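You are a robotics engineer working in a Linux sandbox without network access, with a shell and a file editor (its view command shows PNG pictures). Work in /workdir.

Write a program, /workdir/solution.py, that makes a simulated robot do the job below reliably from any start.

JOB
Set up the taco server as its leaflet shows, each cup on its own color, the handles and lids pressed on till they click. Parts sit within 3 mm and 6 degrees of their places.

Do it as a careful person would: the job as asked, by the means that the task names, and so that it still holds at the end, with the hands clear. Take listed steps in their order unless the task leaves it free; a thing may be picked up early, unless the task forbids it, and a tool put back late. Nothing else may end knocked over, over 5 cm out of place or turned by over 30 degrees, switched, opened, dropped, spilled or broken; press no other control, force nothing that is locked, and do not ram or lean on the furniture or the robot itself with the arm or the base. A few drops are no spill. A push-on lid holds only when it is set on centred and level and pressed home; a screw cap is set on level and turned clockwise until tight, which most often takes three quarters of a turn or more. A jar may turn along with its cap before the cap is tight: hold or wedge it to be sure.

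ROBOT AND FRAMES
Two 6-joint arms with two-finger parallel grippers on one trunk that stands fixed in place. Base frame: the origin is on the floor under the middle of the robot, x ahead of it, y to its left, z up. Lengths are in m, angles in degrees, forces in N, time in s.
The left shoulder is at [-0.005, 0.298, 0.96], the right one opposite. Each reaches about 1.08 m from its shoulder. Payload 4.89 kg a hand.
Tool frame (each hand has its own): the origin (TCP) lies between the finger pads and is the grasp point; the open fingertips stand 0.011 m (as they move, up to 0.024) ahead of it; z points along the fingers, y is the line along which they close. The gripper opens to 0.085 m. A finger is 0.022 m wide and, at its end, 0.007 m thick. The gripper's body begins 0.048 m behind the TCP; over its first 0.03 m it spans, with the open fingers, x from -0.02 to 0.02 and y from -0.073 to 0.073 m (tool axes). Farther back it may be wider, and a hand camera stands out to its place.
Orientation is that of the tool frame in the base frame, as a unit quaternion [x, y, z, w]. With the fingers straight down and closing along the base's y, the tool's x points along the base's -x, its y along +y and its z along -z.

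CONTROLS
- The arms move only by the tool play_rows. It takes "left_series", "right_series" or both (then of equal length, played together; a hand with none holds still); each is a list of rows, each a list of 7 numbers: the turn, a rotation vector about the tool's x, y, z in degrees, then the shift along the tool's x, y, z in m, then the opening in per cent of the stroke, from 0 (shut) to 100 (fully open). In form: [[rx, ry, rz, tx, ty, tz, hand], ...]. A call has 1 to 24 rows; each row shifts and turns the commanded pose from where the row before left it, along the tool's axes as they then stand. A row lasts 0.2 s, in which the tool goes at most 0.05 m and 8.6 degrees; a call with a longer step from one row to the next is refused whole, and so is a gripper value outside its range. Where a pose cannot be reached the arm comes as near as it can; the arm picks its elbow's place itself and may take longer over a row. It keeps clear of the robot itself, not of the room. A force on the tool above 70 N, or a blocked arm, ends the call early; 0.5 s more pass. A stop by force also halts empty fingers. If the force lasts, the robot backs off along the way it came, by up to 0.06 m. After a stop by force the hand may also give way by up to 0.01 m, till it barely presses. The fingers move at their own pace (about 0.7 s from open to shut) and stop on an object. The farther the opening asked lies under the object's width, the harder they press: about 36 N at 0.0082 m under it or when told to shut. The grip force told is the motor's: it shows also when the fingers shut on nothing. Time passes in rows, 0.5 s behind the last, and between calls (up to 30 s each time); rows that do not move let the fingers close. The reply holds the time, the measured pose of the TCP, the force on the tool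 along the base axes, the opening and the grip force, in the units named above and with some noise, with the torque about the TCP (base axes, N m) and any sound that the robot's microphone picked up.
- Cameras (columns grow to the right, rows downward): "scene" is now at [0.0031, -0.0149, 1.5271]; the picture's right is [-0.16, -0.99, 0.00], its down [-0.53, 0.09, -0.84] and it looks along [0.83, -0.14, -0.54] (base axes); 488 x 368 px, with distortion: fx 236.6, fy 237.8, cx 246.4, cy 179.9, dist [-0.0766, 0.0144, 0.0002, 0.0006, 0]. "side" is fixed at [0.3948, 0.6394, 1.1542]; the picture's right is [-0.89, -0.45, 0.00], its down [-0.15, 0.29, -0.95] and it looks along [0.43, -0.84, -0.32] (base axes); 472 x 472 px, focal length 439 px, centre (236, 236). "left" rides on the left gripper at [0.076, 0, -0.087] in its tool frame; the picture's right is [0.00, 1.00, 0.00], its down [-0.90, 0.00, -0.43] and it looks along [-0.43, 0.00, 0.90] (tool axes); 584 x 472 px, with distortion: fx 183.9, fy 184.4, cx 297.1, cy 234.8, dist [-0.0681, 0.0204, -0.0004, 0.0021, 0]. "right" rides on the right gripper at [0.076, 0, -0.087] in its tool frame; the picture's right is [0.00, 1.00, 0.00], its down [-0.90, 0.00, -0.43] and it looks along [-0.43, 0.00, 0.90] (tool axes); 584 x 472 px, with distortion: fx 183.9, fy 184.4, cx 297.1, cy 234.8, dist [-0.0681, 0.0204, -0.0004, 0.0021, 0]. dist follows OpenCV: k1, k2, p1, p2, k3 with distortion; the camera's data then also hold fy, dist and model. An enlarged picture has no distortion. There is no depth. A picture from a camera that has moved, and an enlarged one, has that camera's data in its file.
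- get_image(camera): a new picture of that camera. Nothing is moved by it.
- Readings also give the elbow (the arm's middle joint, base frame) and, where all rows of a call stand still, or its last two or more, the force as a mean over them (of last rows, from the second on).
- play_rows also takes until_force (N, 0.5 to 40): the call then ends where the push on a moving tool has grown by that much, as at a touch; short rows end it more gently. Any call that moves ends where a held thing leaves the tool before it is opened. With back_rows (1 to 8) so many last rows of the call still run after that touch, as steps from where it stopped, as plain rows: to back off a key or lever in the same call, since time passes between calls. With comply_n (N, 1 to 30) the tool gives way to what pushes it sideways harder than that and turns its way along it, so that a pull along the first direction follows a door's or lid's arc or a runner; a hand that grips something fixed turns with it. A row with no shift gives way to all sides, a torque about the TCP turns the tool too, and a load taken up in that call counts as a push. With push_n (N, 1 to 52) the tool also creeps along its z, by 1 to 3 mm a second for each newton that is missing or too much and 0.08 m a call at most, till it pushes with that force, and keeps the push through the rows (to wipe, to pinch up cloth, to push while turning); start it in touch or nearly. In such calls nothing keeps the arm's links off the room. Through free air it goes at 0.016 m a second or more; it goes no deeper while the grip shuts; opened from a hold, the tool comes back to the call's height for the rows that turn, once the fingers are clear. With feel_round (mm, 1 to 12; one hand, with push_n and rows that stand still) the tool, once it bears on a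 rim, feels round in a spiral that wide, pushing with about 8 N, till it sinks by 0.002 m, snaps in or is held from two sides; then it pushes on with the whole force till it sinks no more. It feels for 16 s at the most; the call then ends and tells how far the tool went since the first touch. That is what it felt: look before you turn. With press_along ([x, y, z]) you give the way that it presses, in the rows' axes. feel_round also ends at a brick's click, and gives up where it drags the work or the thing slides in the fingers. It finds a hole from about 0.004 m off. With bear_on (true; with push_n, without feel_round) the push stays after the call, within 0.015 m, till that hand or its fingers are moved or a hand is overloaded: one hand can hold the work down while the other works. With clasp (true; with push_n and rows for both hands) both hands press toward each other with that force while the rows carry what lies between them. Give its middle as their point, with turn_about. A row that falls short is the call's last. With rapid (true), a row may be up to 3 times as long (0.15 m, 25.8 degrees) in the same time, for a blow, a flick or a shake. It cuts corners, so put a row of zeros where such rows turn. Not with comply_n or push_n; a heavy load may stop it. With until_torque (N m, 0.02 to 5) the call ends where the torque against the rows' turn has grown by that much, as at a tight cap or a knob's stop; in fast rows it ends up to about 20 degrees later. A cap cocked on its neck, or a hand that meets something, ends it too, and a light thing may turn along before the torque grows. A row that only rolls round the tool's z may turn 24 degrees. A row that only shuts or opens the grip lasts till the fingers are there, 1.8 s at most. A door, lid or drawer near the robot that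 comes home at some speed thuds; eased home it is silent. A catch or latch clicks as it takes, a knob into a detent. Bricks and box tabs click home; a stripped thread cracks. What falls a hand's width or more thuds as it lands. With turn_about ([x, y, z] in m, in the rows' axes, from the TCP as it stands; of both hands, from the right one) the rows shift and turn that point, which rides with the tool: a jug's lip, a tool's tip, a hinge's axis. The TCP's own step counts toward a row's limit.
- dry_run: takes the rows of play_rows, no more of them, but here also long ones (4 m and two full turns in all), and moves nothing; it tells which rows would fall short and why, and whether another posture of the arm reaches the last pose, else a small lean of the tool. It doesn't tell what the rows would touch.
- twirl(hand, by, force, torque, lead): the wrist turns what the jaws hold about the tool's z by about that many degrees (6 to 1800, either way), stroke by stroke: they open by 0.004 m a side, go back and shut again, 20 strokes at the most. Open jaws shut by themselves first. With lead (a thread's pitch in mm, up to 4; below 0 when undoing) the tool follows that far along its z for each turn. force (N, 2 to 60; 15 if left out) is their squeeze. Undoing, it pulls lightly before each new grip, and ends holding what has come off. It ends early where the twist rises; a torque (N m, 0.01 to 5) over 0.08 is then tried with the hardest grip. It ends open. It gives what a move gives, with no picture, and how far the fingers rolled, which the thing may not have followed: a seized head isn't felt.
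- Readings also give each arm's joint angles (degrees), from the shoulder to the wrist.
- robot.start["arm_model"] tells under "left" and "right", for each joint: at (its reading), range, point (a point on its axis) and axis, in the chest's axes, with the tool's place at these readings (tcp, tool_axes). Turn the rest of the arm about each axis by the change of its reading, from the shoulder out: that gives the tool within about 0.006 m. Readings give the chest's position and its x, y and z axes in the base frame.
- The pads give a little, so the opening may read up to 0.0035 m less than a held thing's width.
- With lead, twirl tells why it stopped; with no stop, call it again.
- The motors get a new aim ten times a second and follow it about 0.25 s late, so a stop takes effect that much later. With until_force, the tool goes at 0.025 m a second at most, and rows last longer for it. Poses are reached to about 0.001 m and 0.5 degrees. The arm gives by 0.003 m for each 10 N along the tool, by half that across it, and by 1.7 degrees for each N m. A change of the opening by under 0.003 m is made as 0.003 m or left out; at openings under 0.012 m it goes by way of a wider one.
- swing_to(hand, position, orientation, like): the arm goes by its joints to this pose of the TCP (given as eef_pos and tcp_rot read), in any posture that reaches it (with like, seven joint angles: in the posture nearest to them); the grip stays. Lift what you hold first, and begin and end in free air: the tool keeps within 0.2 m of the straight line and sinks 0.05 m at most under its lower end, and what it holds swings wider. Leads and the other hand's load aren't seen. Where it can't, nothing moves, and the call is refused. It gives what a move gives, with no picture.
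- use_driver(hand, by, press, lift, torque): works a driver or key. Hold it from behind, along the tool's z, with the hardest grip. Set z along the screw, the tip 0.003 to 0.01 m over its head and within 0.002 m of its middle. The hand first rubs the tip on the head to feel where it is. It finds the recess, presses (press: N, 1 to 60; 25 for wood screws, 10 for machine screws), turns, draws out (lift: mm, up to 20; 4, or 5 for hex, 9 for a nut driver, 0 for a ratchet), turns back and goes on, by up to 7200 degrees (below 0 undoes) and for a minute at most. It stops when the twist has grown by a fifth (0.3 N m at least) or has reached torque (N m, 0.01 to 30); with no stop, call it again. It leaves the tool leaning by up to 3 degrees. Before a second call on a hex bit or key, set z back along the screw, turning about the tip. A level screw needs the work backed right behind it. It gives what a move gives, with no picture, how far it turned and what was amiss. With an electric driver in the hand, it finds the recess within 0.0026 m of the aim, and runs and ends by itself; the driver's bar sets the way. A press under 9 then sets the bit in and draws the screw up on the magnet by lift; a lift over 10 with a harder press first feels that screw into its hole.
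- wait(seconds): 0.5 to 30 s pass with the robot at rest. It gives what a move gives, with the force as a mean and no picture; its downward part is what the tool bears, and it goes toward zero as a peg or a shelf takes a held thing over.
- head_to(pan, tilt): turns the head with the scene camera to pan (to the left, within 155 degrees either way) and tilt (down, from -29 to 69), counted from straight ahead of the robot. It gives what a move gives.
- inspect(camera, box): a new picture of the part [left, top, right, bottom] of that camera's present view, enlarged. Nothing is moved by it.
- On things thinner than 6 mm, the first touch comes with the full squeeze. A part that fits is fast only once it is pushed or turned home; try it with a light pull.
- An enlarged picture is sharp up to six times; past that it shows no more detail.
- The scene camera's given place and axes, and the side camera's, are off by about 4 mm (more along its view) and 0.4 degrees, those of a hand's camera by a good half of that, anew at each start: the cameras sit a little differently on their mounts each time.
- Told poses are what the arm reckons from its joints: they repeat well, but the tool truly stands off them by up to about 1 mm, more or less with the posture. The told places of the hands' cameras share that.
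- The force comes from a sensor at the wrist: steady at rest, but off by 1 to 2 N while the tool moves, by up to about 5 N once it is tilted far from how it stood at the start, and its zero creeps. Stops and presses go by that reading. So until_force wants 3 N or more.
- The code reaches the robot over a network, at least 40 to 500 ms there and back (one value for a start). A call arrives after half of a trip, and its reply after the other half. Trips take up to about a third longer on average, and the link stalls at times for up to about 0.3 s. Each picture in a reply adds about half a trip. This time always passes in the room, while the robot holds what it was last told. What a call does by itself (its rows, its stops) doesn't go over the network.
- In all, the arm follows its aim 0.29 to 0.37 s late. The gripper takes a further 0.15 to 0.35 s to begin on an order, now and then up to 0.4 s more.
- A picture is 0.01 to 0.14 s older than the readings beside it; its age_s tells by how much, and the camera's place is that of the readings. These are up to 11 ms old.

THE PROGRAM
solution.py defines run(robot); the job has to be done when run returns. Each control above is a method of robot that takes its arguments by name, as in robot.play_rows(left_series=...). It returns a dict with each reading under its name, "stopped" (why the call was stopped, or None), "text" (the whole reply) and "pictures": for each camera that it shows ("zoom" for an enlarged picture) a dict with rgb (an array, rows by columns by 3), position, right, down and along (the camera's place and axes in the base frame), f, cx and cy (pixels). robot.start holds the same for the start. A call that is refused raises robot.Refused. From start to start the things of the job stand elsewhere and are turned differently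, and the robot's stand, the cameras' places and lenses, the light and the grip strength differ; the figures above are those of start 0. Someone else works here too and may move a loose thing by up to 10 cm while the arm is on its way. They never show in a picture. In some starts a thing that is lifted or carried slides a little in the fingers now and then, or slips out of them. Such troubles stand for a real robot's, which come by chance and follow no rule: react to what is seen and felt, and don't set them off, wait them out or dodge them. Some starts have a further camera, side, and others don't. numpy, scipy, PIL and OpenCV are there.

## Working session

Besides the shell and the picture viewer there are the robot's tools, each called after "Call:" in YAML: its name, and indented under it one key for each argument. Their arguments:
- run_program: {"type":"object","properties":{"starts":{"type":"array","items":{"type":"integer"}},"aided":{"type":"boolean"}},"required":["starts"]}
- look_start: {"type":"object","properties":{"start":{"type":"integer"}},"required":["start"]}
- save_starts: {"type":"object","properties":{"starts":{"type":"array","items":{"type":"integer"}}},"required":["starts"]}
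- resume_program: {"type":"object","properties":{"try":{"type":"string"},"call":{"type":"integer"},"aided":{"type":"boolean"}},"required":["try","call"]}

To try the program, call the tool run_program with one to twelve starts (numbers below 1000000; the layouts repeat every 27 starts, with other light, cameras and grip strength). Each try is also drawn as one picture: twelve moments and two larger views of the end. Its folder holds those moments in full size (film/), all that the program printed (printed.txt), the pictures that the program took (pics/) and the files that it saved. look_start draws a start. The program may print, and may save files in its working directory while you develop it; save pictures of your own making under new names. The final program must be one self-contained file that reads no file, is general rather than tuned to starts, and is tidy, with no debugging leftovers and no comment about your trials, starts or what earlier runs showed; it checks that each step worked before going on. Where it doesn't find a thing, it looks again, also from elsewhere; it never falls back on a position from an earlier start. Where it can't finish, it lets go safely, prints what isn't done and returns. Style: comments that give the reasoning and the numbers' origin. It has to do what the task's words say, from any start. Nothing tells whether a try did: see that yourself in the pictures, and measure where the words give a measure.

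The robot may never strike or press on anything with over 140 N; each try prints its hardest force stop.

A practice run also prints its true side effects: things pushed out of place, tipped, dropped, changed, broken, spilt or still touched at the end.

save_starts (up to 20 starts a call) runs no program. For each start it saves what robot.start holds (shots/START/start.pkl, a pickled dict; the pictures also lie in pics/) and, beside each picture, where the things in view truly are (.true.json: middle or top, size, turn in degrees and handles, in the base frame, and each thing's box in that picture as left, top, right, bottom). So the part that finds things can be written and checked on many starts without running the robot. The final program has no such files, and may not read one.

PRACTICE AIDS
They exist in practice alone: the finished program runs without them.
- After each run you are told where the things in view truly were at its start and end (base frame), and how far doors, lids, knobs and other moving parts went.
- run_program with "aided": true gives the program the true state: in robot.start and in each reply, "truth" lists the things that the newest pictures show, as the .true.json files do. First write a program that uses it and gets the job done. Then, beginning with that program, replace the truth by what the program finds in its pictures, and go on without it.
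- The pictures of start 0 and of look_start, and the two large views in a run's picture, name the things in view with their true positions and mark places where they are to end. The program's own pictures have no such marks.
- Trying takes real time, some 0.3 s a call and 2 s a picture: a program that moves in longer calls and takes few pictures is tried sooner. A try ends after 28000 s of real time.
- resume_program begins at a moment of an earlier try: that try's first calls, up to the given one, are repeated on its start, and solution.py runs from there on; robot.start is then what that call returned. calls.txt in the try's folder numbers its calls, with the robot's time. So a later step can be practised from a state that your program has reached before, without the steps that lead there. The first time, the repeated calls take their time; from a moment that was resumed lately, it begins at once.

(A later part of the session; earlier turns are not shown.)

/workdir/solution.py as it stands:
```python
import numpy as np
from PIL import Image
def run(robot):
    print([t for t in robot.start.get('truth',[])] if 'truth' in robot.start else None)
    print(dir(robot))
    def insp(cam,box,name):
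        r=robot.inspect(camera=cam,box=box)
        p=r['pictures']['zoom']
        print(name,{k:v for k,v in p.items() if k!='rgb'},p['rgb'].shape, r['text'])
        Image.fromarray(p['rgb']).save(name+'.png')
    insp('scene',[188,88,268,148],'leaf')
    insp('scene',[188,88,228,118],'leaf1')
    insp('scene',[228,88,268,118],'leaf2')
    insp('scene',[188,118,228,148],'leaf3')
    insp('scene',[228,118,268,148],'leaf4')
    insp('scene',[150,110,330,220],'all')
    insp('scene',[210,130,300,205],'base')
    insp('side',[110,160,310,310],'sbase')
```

View /workdir/pics/leaf.png

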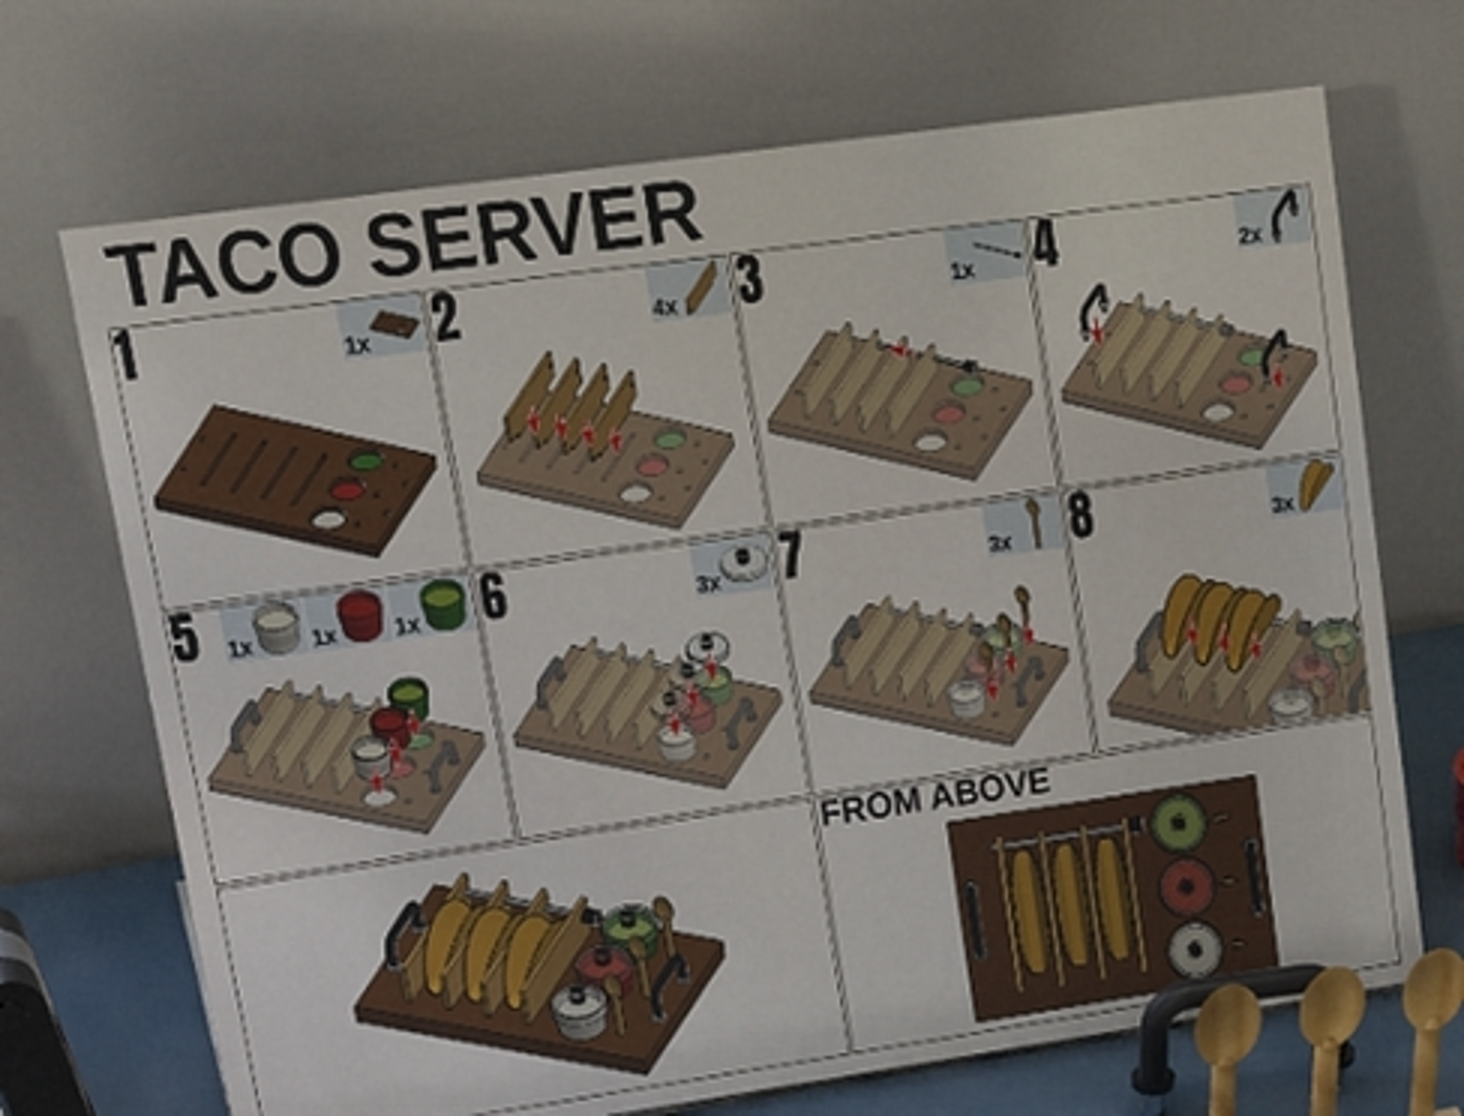

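View /workdir/pics/all.png

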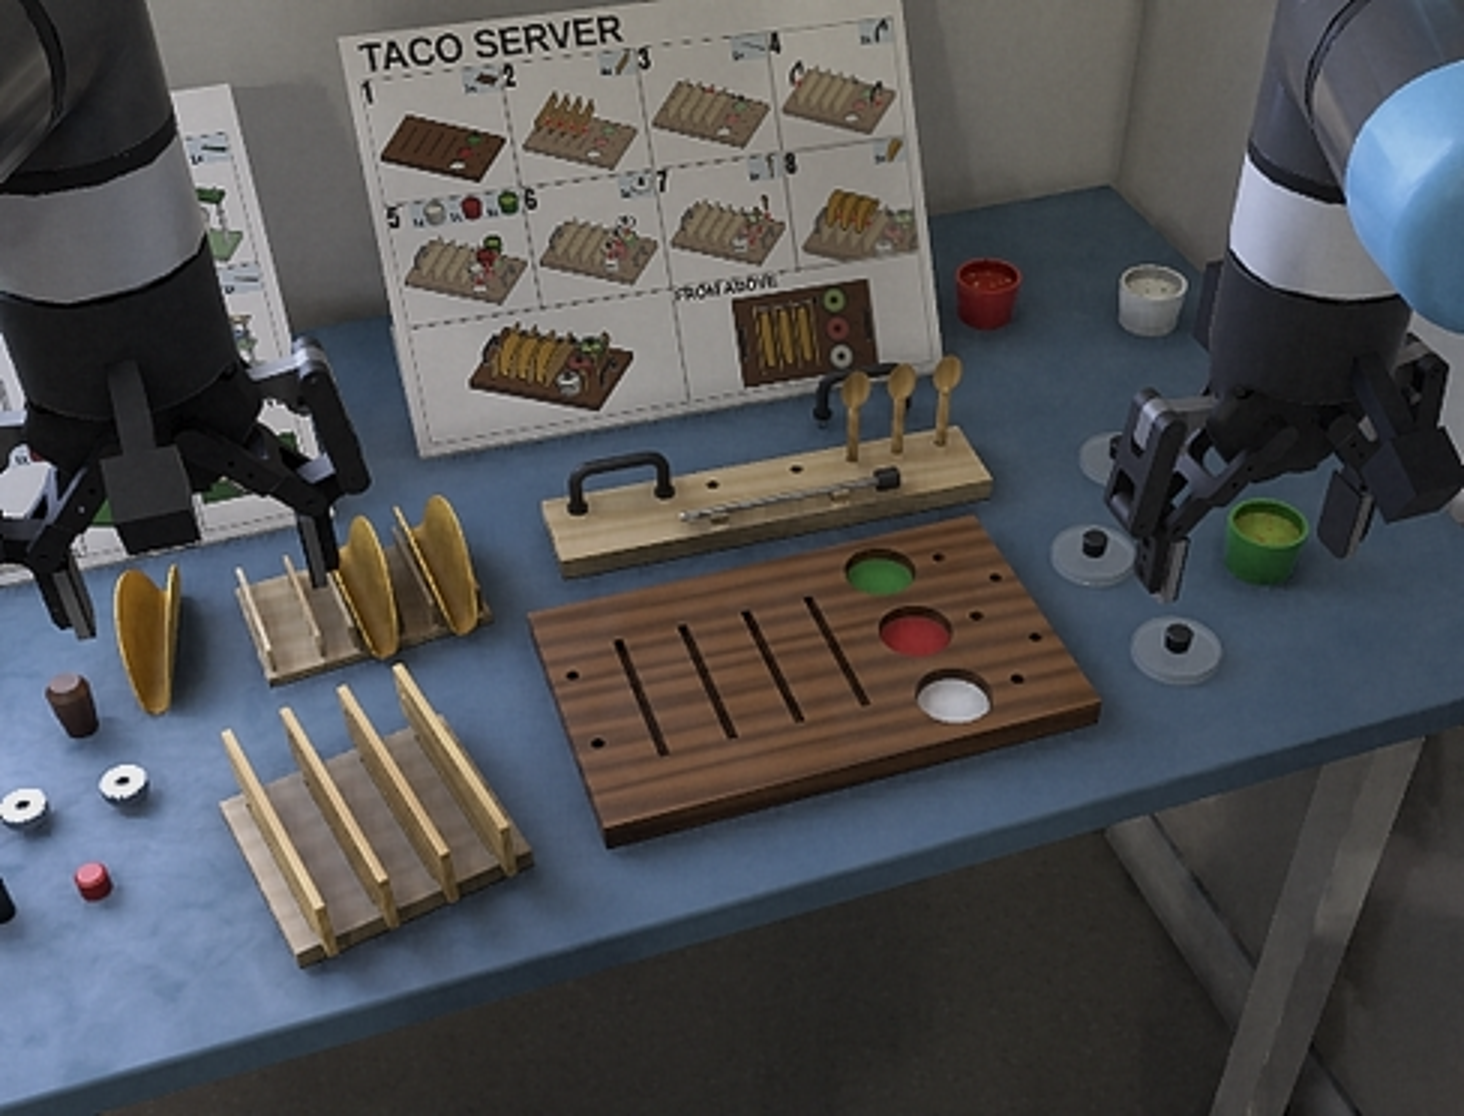

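View /workdir/pics/sbase.png

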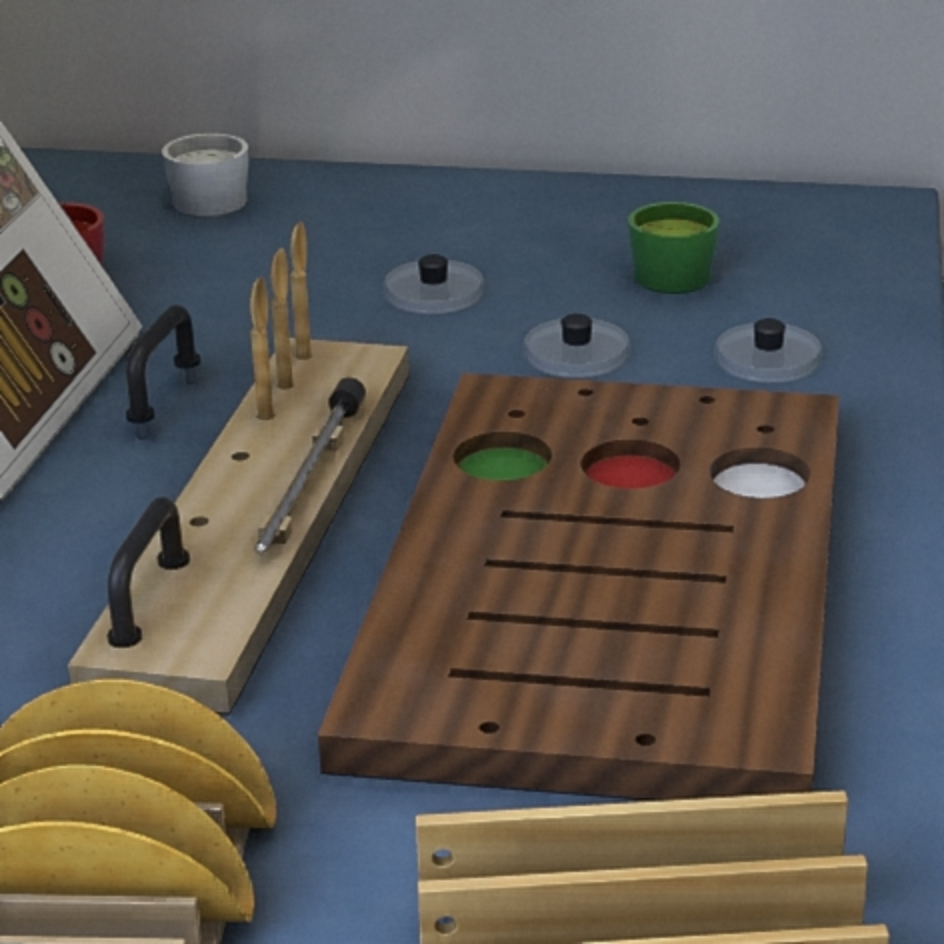

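```bash
cd /workdir; cat > lay.py <<'E'
import json,glob,pickle,sys
for s in range(20):
    T={}
    for f in glob.glob(f'shots/{s}/pics/*.true.json'):
        for t in json.load(open(f))['things']:
            T[(t['name'],tuple(t['centre']))]=t
    st=pickle.load(open(f'shots/{s}/start.pkl','rb'))
    print('==',s,list(st['pictures']),st['left_eef_pos'],st['right_eef_pos'],st['chest position'],st['head pan, tilt'],[ (p['rgb'].shape[:2],p['f']) for p in st['pictures'].values()])
    last=None
    for k,t in sorted(T.items()):
        if t['name']!=last: print('\n  ',t['name'],end=' ')
        last=t['name']
        print(t['centre'],int(t['yaw']),t['tilt'] or '',end='; ')
    print()
E
python3 lay.py | grep -v '^$'
```

```text
== 0 ['scene', 'right', 'left', 'side'] [0.5601, 0.0008, 1.0787] [0.459, -0.4006, 1.0521] [0.0, -0.0001, 0.96] [-9.5, 32.5] [((368, 488), 236.6), ((472, 584), 183.9), ((472, 584), 183.9), ((472, 472), 439.2)]
   carrying handle [0.943, 0.158, 0.747] 166 95; 
   dip spoon [0.948, -0.42, 0.79] -90 ; [0.948, -0.385, 0.79] -90 ; [0.948, -0.35, 0.79] -90 ; 
   guacamole cup [0.725, -0.484, 0.759] 88 ; 
   rack divider [0.684, -0.042, 0.77] -98 ; [0.689, -0.006, 0.77] -98 ; [0.694, 0.03, 0.77] -98 ; [0.699, 0.065, 0.77] -98 ; 
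   salsa cup [0.805, -0.681, 0.759] 119 ; 
   sour cream cup [0.82, -0.586, 0.759] 76 ; 
   taco server base [0.776, -0.265, 0.75] -91 ; 
   taco shell [0.69, 0.136, 0.767] 100 ; [0.882, 0.007, 0.775] -86 ; [0.886, -0.047, 0.775] -86 ; 
   tie rod [0.908, -0.29, 0.766] -180 90; 
== 1 ['scene', 'right', 'left', 'side'] [0.5604, 0.0177, 1.0671] [0.4744, -0.4256, 1.0267] [0.0001, 0.0002, 0.96] [-19.9, 44.2] [((368, 488), 213.5), ((472, 584), 183.9), ((472, 584), 183.9), ((472, 472), 459.7)]
   carrying handle [0.942, -0.247, 0.771] -3 ; 
   dip spoon [0.93, -0.491, 0.79] -93 ; [0.931, -0.456, 0.79] -93 ; [0.933, -0.421, 0.79] -93 ; 
   guacamole cup [0.742, -0.655, 0.759] 15 ; 
   rack divider [0.685, 0.028, 0.77] -78 ; [0.693, -0.007, 0.77] -78 ; [0.7, -0.042, 0.77] -78 ; [0.707, -0.078, 0.77] -78 ; 
   salsa cup [1.106, -0.61, 0.759] -35 ; 
   sour cream cup [1.051, -0.734, 0.759] 152 ; 
   taco server base [0.742, -0.315, 0.75] -91 ; 
   taco shell [0.908, -0.053, 0.775] -85 ; [0.912, 0.08, 0.767] -99 ; [0.913, -0.107, 0.775] -85 ; 
   tie rod [0.896, -0.359, 0.766] 177 90; 
== 2 ['scene', 'right', 'left', 'side'] [0.5605, -0.0012, 1.0143] [0.5497, -0.575, 1.0653] [0.0001, 0.0001, 0.96] [-21.0, 43.7] [((368, 488), 243.7), ((472, 584), 183.9), ((472, 584), 183.9), ((472, 472), 433.9)]
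   carrying handle [0.978, -0.263, 0.747] -176 95; 
   dip spoon [0.932, -0.398, 0.79] -90 ; [0.933, -0.468, 0.79] -90 ; [0.933, -0.433, 0.79] -90 ; 
   guacamole cup [0.644, -0.705, 0.759] -72 ; 
   rack divider [0.696, -0.011, 0.77] -86 ; [0.698, -0.047, 0.77] -86 ; [0.701, -0.083, 0.77] -86 ; [0.703, -0.119, 0.77] -86 ; 
   salsa cup [0.923, -0.534, 0.759] 98 ; 
   sour cream cup [0.756, -0.652, 0.759] 0 ; 
   taco server base [0.754, -0.328, 0.75] -89 ; 
   taco shell [0.858, -0.077, 0.775] -124 ; [0.888, -0.033, 0.775] -124 ; [0.918, 0.012, 0.775] -124 ; 
   tie rod [0.892, -0.338, 0.766] -179 90; 
== 3 ['scene', 'right', 'left', 'side'] [0.5606, 0.0047, 1.0578] [0.4809, -0.4128, 1.0446] [-0.0, -0.0, 0.9601] [-20.5, 43.7] [((368, 488), 247.2), ((472, 584), 183.9), ((472, 584), 183.9), ((472, 472), 648.4)]
   carrying handle [0.968, -0.222, 0.771] -6 ; 
   dip spoon [0.942, -0.465, 0.79] -96 ; [0.946, -0.43, 0.79] -96 ; [0.95, -0.396, 0.79] -96 ; 
   guacamole cup [0.67, -0.714, 0.759] 102 ; 
   rack divider [0.72, -0.114, 0.77] -90 ; [0.72, -0.078, 0.77] -90 ; [0.72, -0.042, 0.77] -90 ; [0.72, -0.006, 0.77] -90 ; 
   salsa cup [0.954, -0.533, 0.759] -174 ; 
   sour cream cup [0.792, -0.646, 0.759] -7 ; 
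   taco server base [0.737, -0.317, 0.75] -94 ; 
   taco shell [0.748, 0.064, 0.767] 89 ; [0.916, -0.086, 0.775] -97 ; [0.922, -0.033, 0.775] -97 ; 
   tie rod [0.916, -0.332, 0.766] 174 90; 
== 4 ['scene', 'right', 'left', 'side'] [0.5553, 0.0704, 1.0889] [0.6099, -0.4372, 1.0214] [-0.0001, -0.0001, 0.96] [-16.6, 44.2] [((368, 488), 239.0), ((472, 584), 183.9), ((472, 584), 183.9), ((472, 472), 442.6)]
   carrying handle [0.933, -0.182, 0.771] -1 ; 
   dip spoon [0.929, -0.427, 0.79] -91 ; [0.929, -0.392, 0.79] -91 ; [0.93, -0.357, 0.79] -91 ; 
   guacamole cup [0.725, -0.568, 0.759] 124 ; 
   rack divider [0.706, 0.072, 0.77] -75 ; [0.715, 0.037, 0.77] -75 ; [0.725, 0.002, 0.77] -75 ; [0.734, -0.033, 0.77] -75 ; 
   salsa cup [0.93, -0.527, 0.759] -121 ; 
   sour cream cup [0.821, -0.486, 0.759] 11 ; 
   taco server base [0.733, -0.266, 0.75] -87 ; 
   taco shell [0.906, -0.036, 0.775] -92 ; [0.909, 0.018, 0.775] -92 ; [0.911, 0.072, 0.775] -92 ; 
   tie rod [0.891, -0.296, 0.766] 179 90; 
== 5 ['scene', 'right', 'left', 'side'] [0.5602, 0.0084, 1.0158] [0.4469, -0.4932, 1.0458] [-0.0001, -0.0001, 0.9599] [-17.0, 43.9] [((368, 488), 234.3), ((472, 584), 183.9), ((472, 584), 183.9), ((472, 472), 648.4)]
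   carrying handle [0.932, -0.226, 0.771] 1 ; 
   dip spoon [0.936, -0.436, 0.79] -89 ; [0.936, -0.401, 0.79] -89 ; [0.937, -0.471, 0.79] -89 ; 
   guacamole cup [0.931, -0.577, 0.759] -94 ; 
   rack divider [0.691, 0.017, 0.77] -86 ; [0.693, -0.019, 0.77] -86 ; [0.696, -0.055, 0.77] -86 ; [0.698, -0.091, 0.77] -86 ; 
   salsa cup [0.655, -0.576, 0.759] 145 ; 
   sour cream cup [0.754, -0.582, 0.759] -57 ; 
   taco server base [0.737, -0.328, 0.75] -100 ; 
   taco shell [0.922, -0.072, 0.775] -91 ; [0.923, -0.018, 0.775] -91 ; [0.924, 0.036, 0.775] -91 ; 
   tie rod [0.894, -0.342, 0.766] -179 90; 
== 6 ['scene', 'right', 'left', 'side'] [0.5593, 0.0372, 1.088] [0.5188, -0.4611, 1.0475] [0.0, -0.0, 0.9599] [-21.0, 45.1] [((368, 488), 218.7), ((472, 584), 183.9), ((472, 584), 183.9), ((472, 472), 443.2)]
   carrying handle [0.926, -0.217, 0.771] 1 ; 
   dip spoon [0.929, -0.427, 0.79] -89 ; [0.929, -0.392, 0.79] -89 ; [0.93, -0.462, 0.79] -89 ; 
   guacamole cup [0.645, -0.589, 0.759] -171 ; 
   rack divider [0.667, -0.001, 0.77] -83 ; [0.671, -0.036, 0.77] -83 ; [0.675, -0.072, 0.77] -83 ; [0.68, -0.108, 0.77] -83 ; 
   salsa cup [0.986, -0.553, 0.759] -151 ; 
   sour cream cup [0.747, -0.558, 0.759] 82 ; 
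   taco server base [0.741, -0.327, 0.75] -94 ; 
   taco shell [0.839, 0.002, 0.775] -60 ; [0.893, -0.091, 0.775] -60 ; [0.931, 0.082, 0.767] -89 ; 
   tie rod [0.888, -0.332, 0.766] -179 90; 
== 7 ['scene', 'right', 'left', 'side'] [0.5638, 0.5331, 1.0062] [0.5092, -0.6093, 0.9859] [0.0002, 0.0001, 0.96] [-11.5, 35.0] [((368, 488), 240.0), ((472, 584), 183.9), ((472, 584), 183.9), ((472, 472), 648.4)]
   carrying handle [1.062, -0.111, 0.747] 92 95; 
   dip spoon [0.969, -0.442, 0.79] -83 ; [0.974, -0.477, 0.79] -83 ; [0.978, -0.512, 0.79] -83 ; 
   guacamole cup [0.673, -0.688, 0.759] -71 ; 
   rack divider [0.704, -0.013, 0.77] -87 ; [0.706, -0.049, 0.77] -87 ; [0.709, -0.085, 0.77] -87 ; [0.711, -0.121, 0.77] -87 ; 
   salsa cup [0.816, -0.601, 0.759] -42 ; 
   sour cream cup [0.819, -0.728, 0.759] 79 ; 
   taco server base [0.765, -0.33, 0.75] -90 ; 
   taco shell [0.72, 0.057, 0.767] -100 ; [0.879, -0.118, 0.775] -93 ; [0.882, -0.064, 0.775] -93 ; 
   tie rod [0.922, -0.388, 0.766] -173 90; 
== 8 ['scene', 'right', 'left', 'side'] [0.5595, 0.032, 1.0216] [0.5839, -0.5334, 1.0274] [-0.0, 0.0, 0.9599] [-18.1, 40.4] [((368, 488), 230.3), ((472, 584), 183.9), ((472, 584), 183.9), ((472, 472), 454.0)]
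   carrying handle [0.926, -0.159, 0.765] -91 ; 
   dip spoon [0.931, -0.489, 0.79] -99 ; [0.937, -0.454, 0.79] -99 ; [0.942, -0.42, 0.79] -99 ; 
   guacamole cup [0.824, -0.581, 0.759] 142 ; 
   rack divider [0.682, -0.085, 0.77] -91 ; [0.683, -0.049, 0.77] -91 ; [0.684, -0.013, 0.77] -91 ; [0.685, 0.023, 0.77] -91 ; 
   salsa cup [0.982, -0.598, 0.759] 178 ; 
   sour cream cup [0.668, -0.674, 0.759] -163 ; 
   taco server base [0.728, -0.338, 0.75] -95 ; 
   taco shell [0.879, -0.047, 0.775] -85 ; [0.884, -0.101, 0.775] -85 ; [0.908, 0.079, 0.767] -81 ; 
   tie rod [0.911, -0.354, 0.766] 172 90; 
== 9 ['scene', 'right', 'left', 'side'] [0.5608, 0.0169, 1.0753] [0.4403, -0.4633, 1.0008] [-0.0002, 0.0001, 0.96] [-17.6, 41.8] [((368, 488), 223.9), ((472, 584), 183.9), ((472, 584), 183.9), ((472, 472), 458.4)]
   carrying handle [0.894, -0.188, 0.747] 168 95; 
   dip spoon [0.971, -0.406, 0.79] -89 ; [0.972, -0.441, 0.79] -89 ; [0.973, -0.476, 0.79] -89 ; 
   guacamole cup [0.691, -0.671, 0.759] -34 ; 
   rack divider [0.707, -0.096, 0.77] -107 ; [0.718, -0.061, 0.77] -107 ; [0.728, -0.027, 0.77] -107 ; [0.738, 0.007, 0.77] -107 ; 
   salsa cup [0.916, -0.576, 0.759] -72 ; 
   sour cream cup [0.803, -0.641, 0.759] -177 ; 
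   taco server base [0.743, -0.318, 0.75] -94 ; 
   taco shell [0.892, -0.109, 0.775] -90 ; [0.892, -0.055, 0.775] -90 ; [0.944, 0.079, 0.767] -41 ; 
   tie rod [0.929, -0.347, 0.766] -179 90; 
== 10 ['scene', 'right', 'left', 'side'] [0.5581, -0.0489, 1.05] [0.5637, -0.4702, 1.0368] [-0.0001, -0.0, 0.96] [-18.8, 43.9] [((368, 488), 231.5), ((472, 584), 183.9), ((472, 584), 183.9), ((472, 472), 466.9)]
   carrying handle [0.961, -0.221, 0.771] -5 ; 
   dip spoon [0.941, -0.465, 0.79] -95 ; [0.944, -0.43, 0.79] -95 ; [0.947, -0.396, 0.79] -95 ; 
   guacamole cup [0.635, -0.581, 0.759] 63 ; 
   rack divider [0.7, 0.038, 0.77] -84 ; [0.703, 0.002, 0.77] -84 ; [0.707, -0.034, 0.77] -84 ; [0.711, -0.07, 0.77] -84 ; 
   salsa cup [0.744, -0.57, 0.759] -35 ; 
   sour cream cup [0.715, -0.746, 0.759] -90 ; 
   taco server base [0.741, -0.339, 0.75] -94 ; 
   taco shell [0.896, -0.003, 0.775] -76 ; [0.91, -0.055, 0.775] -76 ; [0.923, -0.107, 0.775] -76 ; 
   tie rod [0.912, -0.332, 0.766] 175 90; 
== 11 ['scene', 'right', 'left', 'side'] [0.5577, -0.0546, 1.0253] [0.4676, -0.4924, 1.0621] [0.0001, 0.0001, 0.9599] [-20.2, 42.9] [((368, 488), 209.7), ((472, 584), 183.9), ((472, 584), 183.9), ((472, 472), 413.2)]
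   carrying handle [0.976, -0.232, 0.747] 30 95; 
   dip spoon [0.948, -0.52, 0.79] -90 ; [0.948, -0.485, 0.79] -90 ; [0.948, -0.45, 0.79] -90 ; 
   guacamole cup [0.787, -0.593, 0.759] -88 ; 
   rack divider [0.697, -0.147, 0.77] -104 ; [0.706, -0.112, 0.77] -104 ; [0.715, -0.077, 0.77] -104 ; [0.723, -0.042, 0.77] -104 ; 
   salsa cup [0.96, -0.593, 0.759] -7 ; 
   sour cream cup [1.068, -0.669, 0.759] 134 ; 
   taco server base [0.763, -0.368, 0.75] -86 ; 
   taco shell [0.881, -0.096, 0.775] -82 ; [0.889, -0.149, 0.775] -82 ; [0.973, 0.008, 0.767] -175 ; 
   tie rod [0.908, -0.39, 0.766] -180 90; 
== 12 ['scene', 'right', 'left', 'side'] [0.5577, 0.0555, 1.0846] [0.4804, -0.4509, 1.065] [0.0, 0.0, 0.96] [-9.6, 48.0] [((368, 488), 248.6), ((472, 584), 183.9), ((472, 584), 183.9), ((472, 472), 648.4)]
   carrying handle [0.974, -0.286, 0.771] -5 ; 
   dip spoon [0.951, -0.53, 0.79] -95 ; [0.954, -0.495, 0.79] -95 ; [0.958, -0.46, 0.79] -95 ; 
   guacamole cup [0.793, -0.637, 0.759] 26 ; 
   rack divider [0.702, -0.034, 0.77] -82 ; [0.707, -0.07, 0.77] -82 ; [0.713, -0.106, 0.77] -82 ; [0.718, -0.141, 0.77] -82 ; 
   salsa cup [0.905, -0.616, 0.759] -39 ; 
   sour cream cup [0.809, -0.79, 0.759] -69 ; 
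   taco server base [0.729, -0.378, 0.75] -88 ; 
   taco shell [0.894, -0.141, 0.775] -91 ; [0.895, -0.087, 0.775] -91 ; [0.896, -0.033, 0.775] -91 ; 
   tie rod [0.923, -0.397, 0.766] 175 90; 
== 13 ['scene', 'right', 'left', 'side'] [0.5599, -0.0262, 0.9946] [0.4824, -0.481, 1.0348] [-0.0001, -0.0002, 0.96] [-18.2, 42.1] [((368, 488), 245.7), ((472, 584), 183.9), ((472, 584), 183.9), ((472, 472), 648.4)]
   carrying handle [0.971, -0.194, 0.769] 28 6; 
   dip spoon [0.948, -0.47, 0.79] -90 ; [0.948, -0.435, 0.79] -90 ; [0.948, -0.4, 0.79] -90 ; 
   guacamole cup [0.655, -0.585, 0.759] 83 ; 
   rack divider [0.726, -0.089, 0.77] -93 ; [0.728, -0.053, 0.77] -93 ; [0.73, -0.017, 0.77] -93 ; [0.732, 0.019, 0.77] -93 ; 
   salsa cup [0.948, -0.606, 0.759] -176 ; 
   sour cream cup [0.817, -0.532, 0.759] 172 ; 
   taco server base [0.716, -0.31, 0.75] 90 ; 
   taco shell [0.884, 0.077, 0.767] 95 ; [0.892, -0.045, 0.775] -83 ; [0.898, -0.099, 0.775] -83 ; 
   tie rod [0.908, -0.34, 0.766] -180 90; 
== 14 ['scene', 'right', 'left', 'side'] [0.6475, -0.0064, 0.9938] [0.5318, -0.5421, 1.0158] [0.0002, 0.0, 0.9601] [-18.4, 42.3] [((368, 488), 265.8), ((472, 584), 183.9), ((472, 584), 183.9), ((472, 472), 648.4)]
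   carrying handle [0.993, -0.299, 0.765] 7 ; 
   dip spoon [0.948, -0.47, 0.79] -90 ; [0.948, -0.435, 0.79] -90 ; [0.948, -0.4, 0.79] -90 ; 
   guacamole cup [0.685, -0.543, 0.759] -141 ; 
   rack divider [0.72, -0.114, 0.77] -90 ; [0.72, -0.078, 0.77] -90 ; [0.72, -0.042, 0.77] -90 ; [0.72, -0.006, 0.77] -90 ; 
   salsa cup [0.793, -0.73, 0.759] 127 ; 
   sour cream cup [0.665, -0.646, 0.759] 142 ; 
   taco server base [0.77, -0.323, 0.75] -88 ; 
   taco shell [0.716, 0.063, 0.767] -89 ; [0.902, -0.063, 0.775] -86 ; [0.934, -0.115, 0.775] -83 ; 
   tie rod [0.908, -0.34, 0.766] -180 90; 
== 15 ['scene', 'right', 'left', 'side'] [0.5572, 0.0528, 1.0818] [0.5427, -0.585, 1.0823] [0.0, 0.0001, 0.9601] [-19.1, 43.9] [((368, 488), 257.6), ((472, 584), 183.9), ((472, 584), 183.9), ((472, 472), 434.7)]
   carrying handle [0.948, -0.225, 0.771] 0 ; 
   dip spoon [0.948, -0.47, 0.79] -90 ; [0.948, -0.435, 0.79] -90 ; [0.948, -0.4, 0.79] -90 ; 
   guacamole cup [0.637, -0.572, 0.759] 115 ; 
   rack divider [0.713, 0.035, 0.77] -86 ; [0.715, -0.001, 0.77] -86 ; [0.717, -0.037, 0.77] -86 ; [0.72, -0.073, 0.77] -86 ; 
   salsa cup [0.957, -0.549, 0.759] 61 ; 
   sour cream cup [0.748, -0.696, 0.759] 73 ; 
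   taco server base [0.721, -0.341, 0.75] -86 ; 
   taco shell [0.884, -0.095, 0.775] -92 ; [0.888, 0.012, 0.775] -92 ; [0.927, 0.073, 0.767] 87 ; 
   tie rod [0.908, -0.34, 0.766] -180 90; 
== 16 ['scene', 'right', 'left', 'side'] [0.556, 0.0742, 1.0738] [0.5499, -0.5256, 1.0339] [-0.0, -0.0, 0.9598] [-22.0, 45.1] [((368, 488), 236.1), ((472, 584), 183.9), ((472, 584), 183.9), ((472, 472), 469.1)]
   carrying handle [0.948, -0.225, 0.771] 0 ; 
   dip spoon [0.948, -0.47, 0.79] -90 ; [0.948, -0.435, 0.79] -90 ; [0.948, -0.4, 0.79] -90 ; 
   guacamole cup [0.943, -0.683, 0.759] -87 ; 
   rack divider [0.693, -0.023, 0.77] -85 ; [0.696, -0.059, 0.77] -85 ; [0.699, -0.095, 0.77] -85 ; [0.702, -0.131, 0.77] -85 ; 
   salsa cup [0.846, -0.568, 0.759] -178 ; 
   sour cream cup [0.686, -0.564, 0.759] -10 ; 
   taco server base [0.721, -0.338, 0.75] -87 ; 
   taco shell [0.689, 0.069, 0.767] -103 ; [0.879, 0.044, 0.775] -78 ; [0.89, -0.009, 0.775] -78 ; 
   tie rod [0.908, -0.34, 0.766] -180 90; 
== 17 ['scene', 'right', 'left', 'side'] [0.5584, 0.0465, 1.0278] [0.5382, -0.5505, 1.0744] [-0.0, 0.0, 0.9601] [-14.1, 36.5] [((368, 488), 273.1), ((472, 584), 183.9), ((472, 584), 183.9), ((472, 472), 472.4)]
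   carrying handle [1.006, -0.114, 0.747] -164 95; 
   dip spoon [0.948, -0.47, 0.79] -90 ; [0.948, -0.435, 0.79] -90 ; [0.948, -0.4, 0.79] -90 ; 
   guacamole cup [0.865, -0.635, 0.759] 88 ; 
   rack divider [0.709, -0.098, 0.77] -94 ; [0.711, -0.062, 0.77] -94 ; [0.714, -0.026, 0.77] -94 ; [0.716, 0.009, 0.77] -94 ; 
   salsa cup [0.671, -0.591, 0.759] -16 ; 
   sour cream cup [0.981, -0.546, 0.759] -136 ; 
   taco server base [0.728, -0.323, 0.75] -95 ; 
   taco shell [0.873, 0.01, 0.775] -89 ; [0.874, -0.098, 0.775] -89 ; [0.874, -0.044, 0.775] -89 ; 
   tie rod [0.908, -0.34, 0.766] -180 90; 
== 18 ['scene', 'right', 'left', 'side'] [0.6441, 0.062, 0.9885] [0.419, -0.4238, 1.0852] [-0.0, -0.0001, 0.96] [-19.4, 42.9] [((368, 488), 238.8), ((472, 584), 183.9), ((472, 584), 183.9), ((472, 472), 648.4)]
   carrying handle [0.948, -0.225, 0.771] 0 ; 
   dip spoon [0.948, -0.47, 0.79] -90 ; [0.948, -0.435, 0.79] -90 ; [0.948, -0.4, 0.79] -90 ; 
   guacamole cup [0.729, -0.567, 0.759] -12 ; 
   rack divider [0.692, -0.088, 0.77] -105 ; [0.701, -0.053, 0.77] -105 ; [0.711, -0.018, 0.77] -105 ; [0.72, 0.016, 0.77] -105 ; 
   salsa cup [0.791, -0.741, 0.759] 35 ; 
   sour cream cup [0.651, -0.711, 0.759] 148 ; 
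   taco server base [0.752, -0.316, 0.75] -93 ; 
   taco shell [0.909, -0.076, 0.775] -96 ; [0.914, -0.022, 0.775] -96 ; [0.919, 0.032, 0.775] -96 ; 
   tie rod [0.908, -0.34, 0.766] -180 90; 
== 19 ['scene', 'right', 'left', 'side'] [0.5604, -0.0013, 1.0488] [0.5694, -0.4535, 1.045] [0.0, 0.0, 0.96] [-18.8, 37.8] [((368, 488), 206.3), ((472, 584), 183.9), ((472, 584), 183.9), ((472, 472), 637.9)]
   carrying handle [0.929, -0.222, 0.771] -2 ; 
   dip spoon [0.921, -0.467, 0.79] -92 ; [0.922, -0.432, 0.79] -92 ; [0.923, -0.397, 0.79] -92 ; 
   guacamole cup [0.71, -0.6, 0.759] 50 ; 
   rack divider [0.673, -0.094, 0.77] -109 ; [0.685, -0.06, 0.77] -109 ; [0.697, -0.026, 0.77] -109 ; [0.708, 0.008, 0.77] -109 ; 
   salsa cup [0.955, -0.637, 0.759] -84 ; 
   sour cream cup [0.94, -0.538, 0.759] 76 ; 
   taco server base [0.73, -0.329, 0.75] -83 ; 
   taco shell [0.885, -0.075, 0.775] -102 ; [0.896, -0.023, 0.775] -102 ; [0.907, 0.03, 0.775] -102 ; 
   tie rod [0.885, -0.336, 0.766] 178 90; 
```

```bash
cd /workdir; cat > cam.py <<'E'
import numpy as np, cv2
def project(p, X):
    X=np.asarray(X,float); d=X-np.asarray(p['position'])
    z=d@np.asarray(p['along']); x=d@np.asarray(p['right'])/z; y=d@np.asarray(p['down'])/z
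    if 'dist' in p:
        k1,k2,p1,p2,k3=p['dist']; r2=x*x+y*y; g=1+r2*(k1+r2*(k2+r2*k3))
        x,y=x*g+2*p1*x*y+p2*(r2+2*x*x), y*g+p1*(r2+2*y*y)+2*p2*x*y
    return np.stack([p['f']*x+p['cx'],p.get('fy',p['f'])*y+p['cy']],-1)
def ortho(p,z,x0,x1,y0,y1,res):
    xs=np.arange(x1,x0,-res); ys=np.arange(y1,y0,-res)
    X,Y=np.meshgrid(xs,ys,indexing='ij')
    uv=(project(p,np.stack([X,Y,np.full_like(X,z)],-1))-0.5).astype(np.float32)
    return cv2.remap(p['rgb'],uv[...,0],uv[...,1],cv2.INTER_CUBIC)
E
python3 -c "
import pickle,numpy as np,cv2
from cam import *
from PIL import Image
ims=[]
for s in range(20):
    st=pickle.load(open(f'shots/{s}/start.pkl','rb'))
    p=st['pictures']['scene']
    c=project(p,[0.85,-0.3,0.75]).astype(int)
    im=p['rgb'][c[1]-60:c[1]+55,c[0]-125:c[0]+125]
    im=cv2.resize(im,None,fx=2,fy=2,interpolation=cv2.INTER_CUBIC)
    cv2.putText(im,str(s),(5,20),0,0.7,(255,255,0),2)
    ims.append(im)
Image.fromarray(np.vstack([np.hstack(ims[i:i+4]) for i in range(0,20,4)])).save('pics/m.png')
"
```

```text
(no output)
```

View /workdir/pics/m.png

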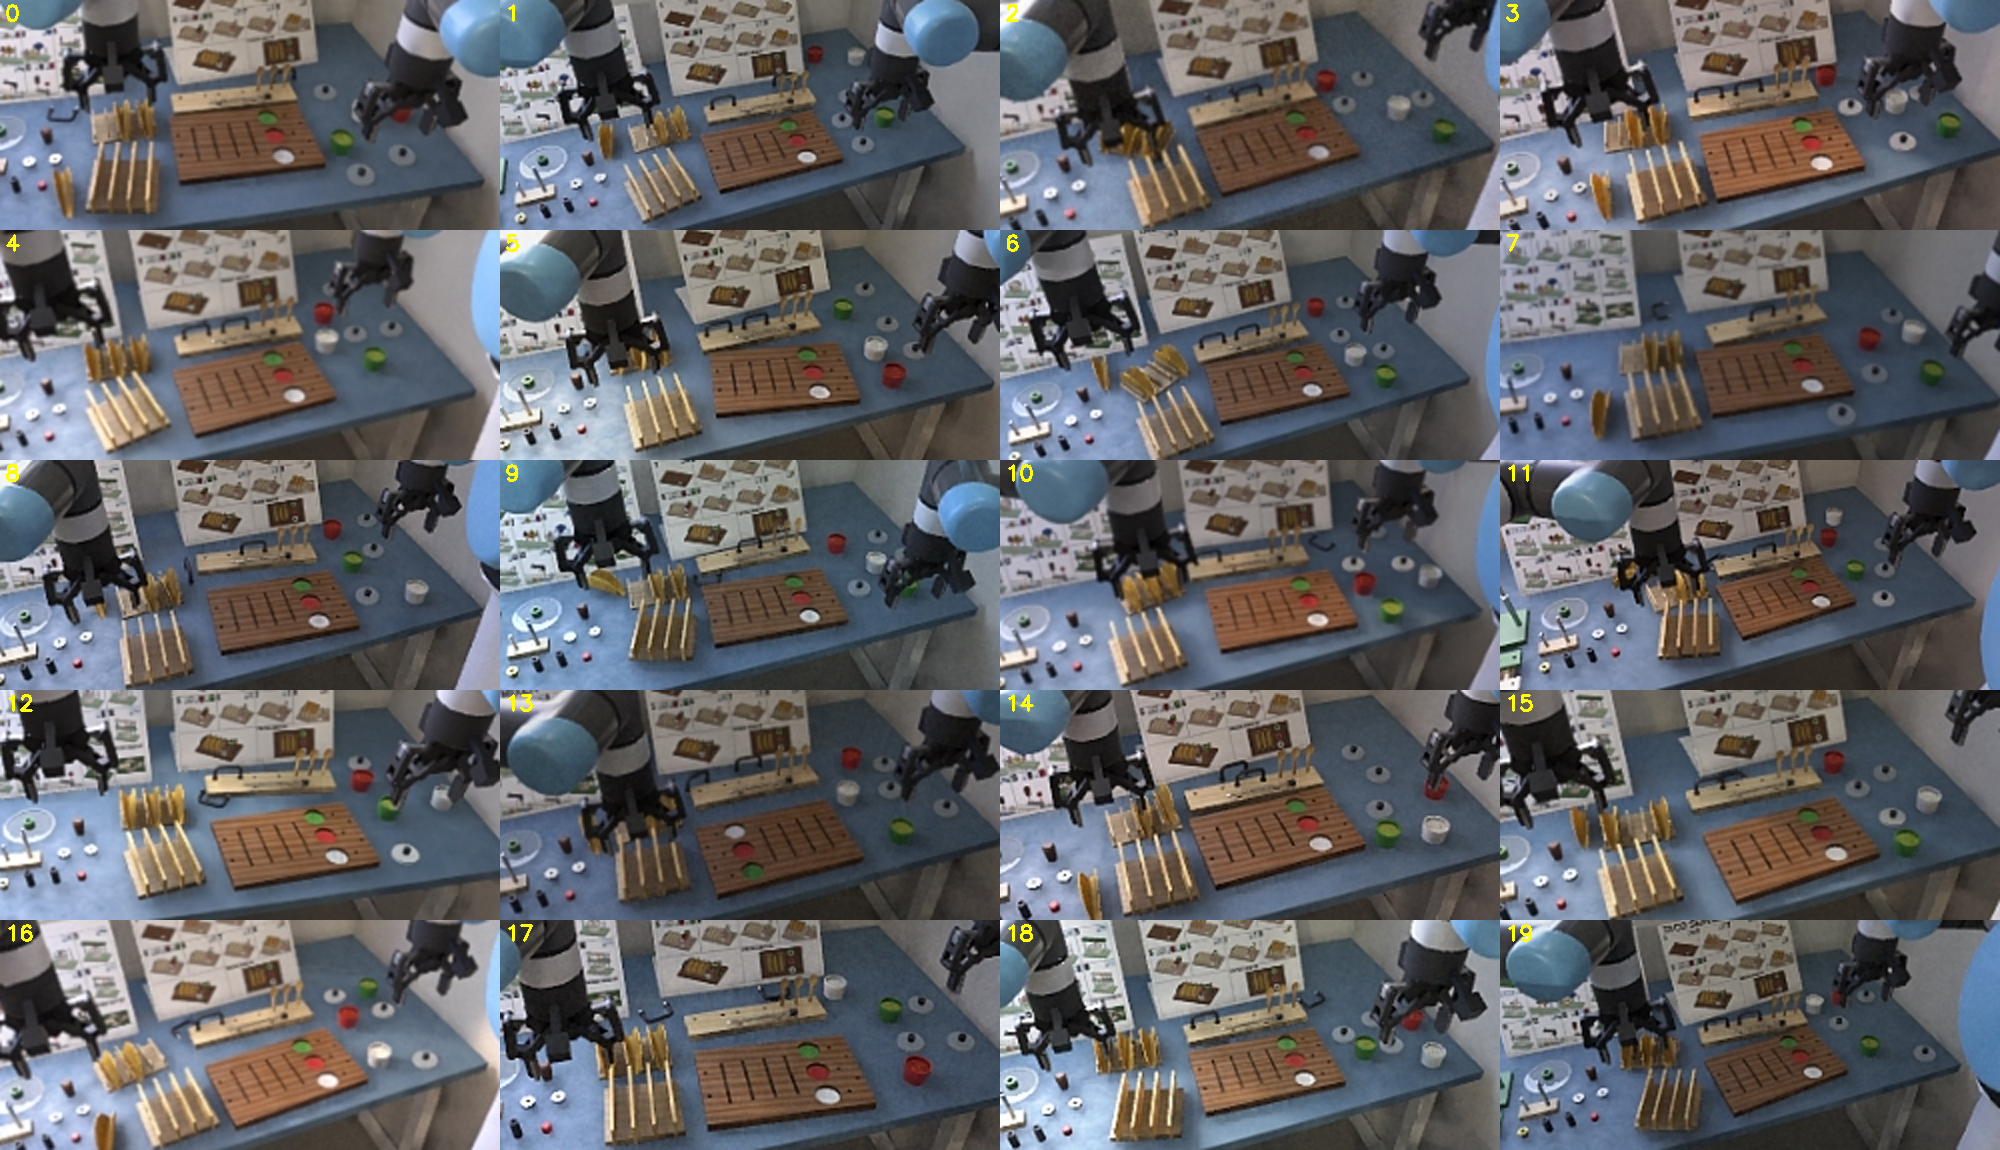

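```bash
cd /workdir; cat > exlib.py <<'E'
import numpy as np, pickle
from scipy.spatial.transform import Rotation as Rot
def down(yaw=0,tilt=0):
    return Rot.from_euler('z',yaw,degrees=True).as_matrix()@Rot.from_euler('y',-tilt,degrees=True).as_matrix()@np.diag([-1.,1,-1])
class X:
    def __init__(s,robot):
        s.r=robot; s.last=robot.start; s.grip={'left':100,'right':100}; s.pics={}
    def pose(s,h):
        return np.array(s.last[h+'_eef_pos']),Rot.from_quat(s.last[h+'_tcp_rot']).as_matrix()
    def move(s,h,p,R,step=0.045,**kw):
        p0,R0=s.pose(h); p=np.array(p,float)
        rv=Rot.from_matrix(R0.T@R).as_rotvec()
        n=int(max(1,np.ceil(np.linalg.norm(p-p0)/step),np.ceil(np.degrees(np.linalg.norm(rv))/8)))
        rows=[]
        for i in range(n):
            Ri=R0@Rot.from_rotvec(rv*i/n).as_matrix()
            rows.append([*np.degrees(rv/n),*(Ri.T@(p-p0)/n),s.grip[h]])
        rows=[[float(v) for v in r] for r in rows]
        for i in range(0,n,24):
            s.last=s.r.play_rows(**{h+'_series':rows[i:i+24]},**kw)
        p1,R1=s.pose(h)
        print('move',h,p.round(3),'err',((p1-p)*1000).round(1),np.degrees(Rot.from_matrix(R.T@R1).as_rotvec()).round(2),s.last['stopped'],s.last['time_s'],list(s.last['pictures']))
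    def hand(s,h,g):
        s.grip[h]=g; s.last=s.r.play_rows(**{h+'_series':[[0,0,0,0,0,0,g]]})
    def pic(s,cam,name,box=None):
        r=s.r.inspect(camera=cam,box=box) if box else s.r.get_image(camera=cam)
        p=dict(r['pictures']['zoom' if box else cam])
        if cam in('left','right'): p['tcp']=s.pose(cam); p['width']=s.last[cam+'_width']; p['q']=s.last[cam+'_joint angles']
        p['truth']=r.get('truth'); p['cam']=cam
        s.pics[name]=p
        return r
    def zoom(s,cam,name,pt,k):
        p=dict(s.r.start['pictures'][cam])
        if cam in('left','right'):
            p0=np.array(s.r.start[cam+'_eef_pos']);R0=Rot.from_quat(s.r.start[cam+'_tcp_rot']).as_matrix()
            p1,R1=s.pose(cam); D=R1@R0.T
            p['position']=p1+D@(p['position']-p0)
            for a in('right','down','along'): p[a]=D@p[a]
        d=np.array(pt)-p['position']; x=d@p['right']/(d@p['along']); y=d@p['down']/(d@p['along'])
        r2=x*x+y*y; ds=p.get('dist',[0,0]); g=1+ds[0]*r2+ds[1]*r2*r2
        u,v=p['cx']+p['f']*x*g,p['cy']+p['f']*y*g
        H,W=p['rgb'].shape[:2]; w,h=W/k/2,H/k/2
        u=np.clip(u,w,W-w); v=np.clip(v,h,H-h)
        return s.pic(cam,name,[int(u-w),int(v-h),int(u+w),int(v+h)])
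    def save(s): pickle.dump(s.pics,open('pics.pkl','wb'))
E
cat exlib.py > solution.py; cat >> solution.py <<'E'
def run(robot):
    x=X(robot)
    x.move('left',[0.5,0.4,1.05],down())
    print(x.last['text'])
    x.move('right',[0.80,-0.266,0.95],down())
    r=x.pic('right','full'); print(r['text'], r.keys())
    x.zoom('right','base',[0.733,-0.266,0.76],2.2)
    x.move('right',[0.80,-0.266,0.88],down())
    x.zoom('right','base_a',[0.733,-0.19,0.76],2.5)
    x.zoom('right','base_b',[0.733,-0.35,0.76],2.5)
    x.move('right',[0.733,-0.19,0.95],down(90))
    x.zoom('right','base90',[0.733,-0.266,0.76],2.0)
    x.move('right',[0.733,-0.34,0.95],down(0))
    x.move('right',[0.733,-0.34,0.95],down(-90))
    x.zoom('right','base-90',[0.733,-0.266,0.76],2.0)
    x.move('right',[0.86,-0.30,0.90],down(0))
    x.pic('right','full2')
    x.zoom('right','handle',[0.933,-0.182,0.771],5)
    x.zoom('right','spoons',[0.929,-0.392,0.79],5)
    x.zoom('right','rod',[0.891,-0.296,0.766],3.5)
    x.move('right',[0.73,-0.12,0.86],down(90,20))
    x.zoom('right','div',[0.734,-0.033,0.77],3)
    x.move('right',[0.73,-0.12,0.95],down(90,0))
    x.move('right',[0.88,-0.6,1.0],down(0))
    x.zoom('right','cups',[0.82,-0.6,0.75],2)
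    x.pic('right','fing100',[180,220,420,414])
    x.hand('right',20)
    x.pic('right','fing20',[180,220,420,414])
    print(x.last['text'])
    r=robot.dry_run(right_series=[[0,0,0,-0.2,0,0.2,20]]); print(r)
    x.zoom('side','hand',x.pose('right')[0]+[0,0,0.08],4)
    x.zoom('scene','hand2',x.pose('right')[0]+[0,0,0.08],5)
    x.move('left',[0.85,0.05,1.0],down(0))
    x.zoom('left','divtop',[0.8,0.02,0.77],2)
    x.save()
E
```

```text
(no output)
```

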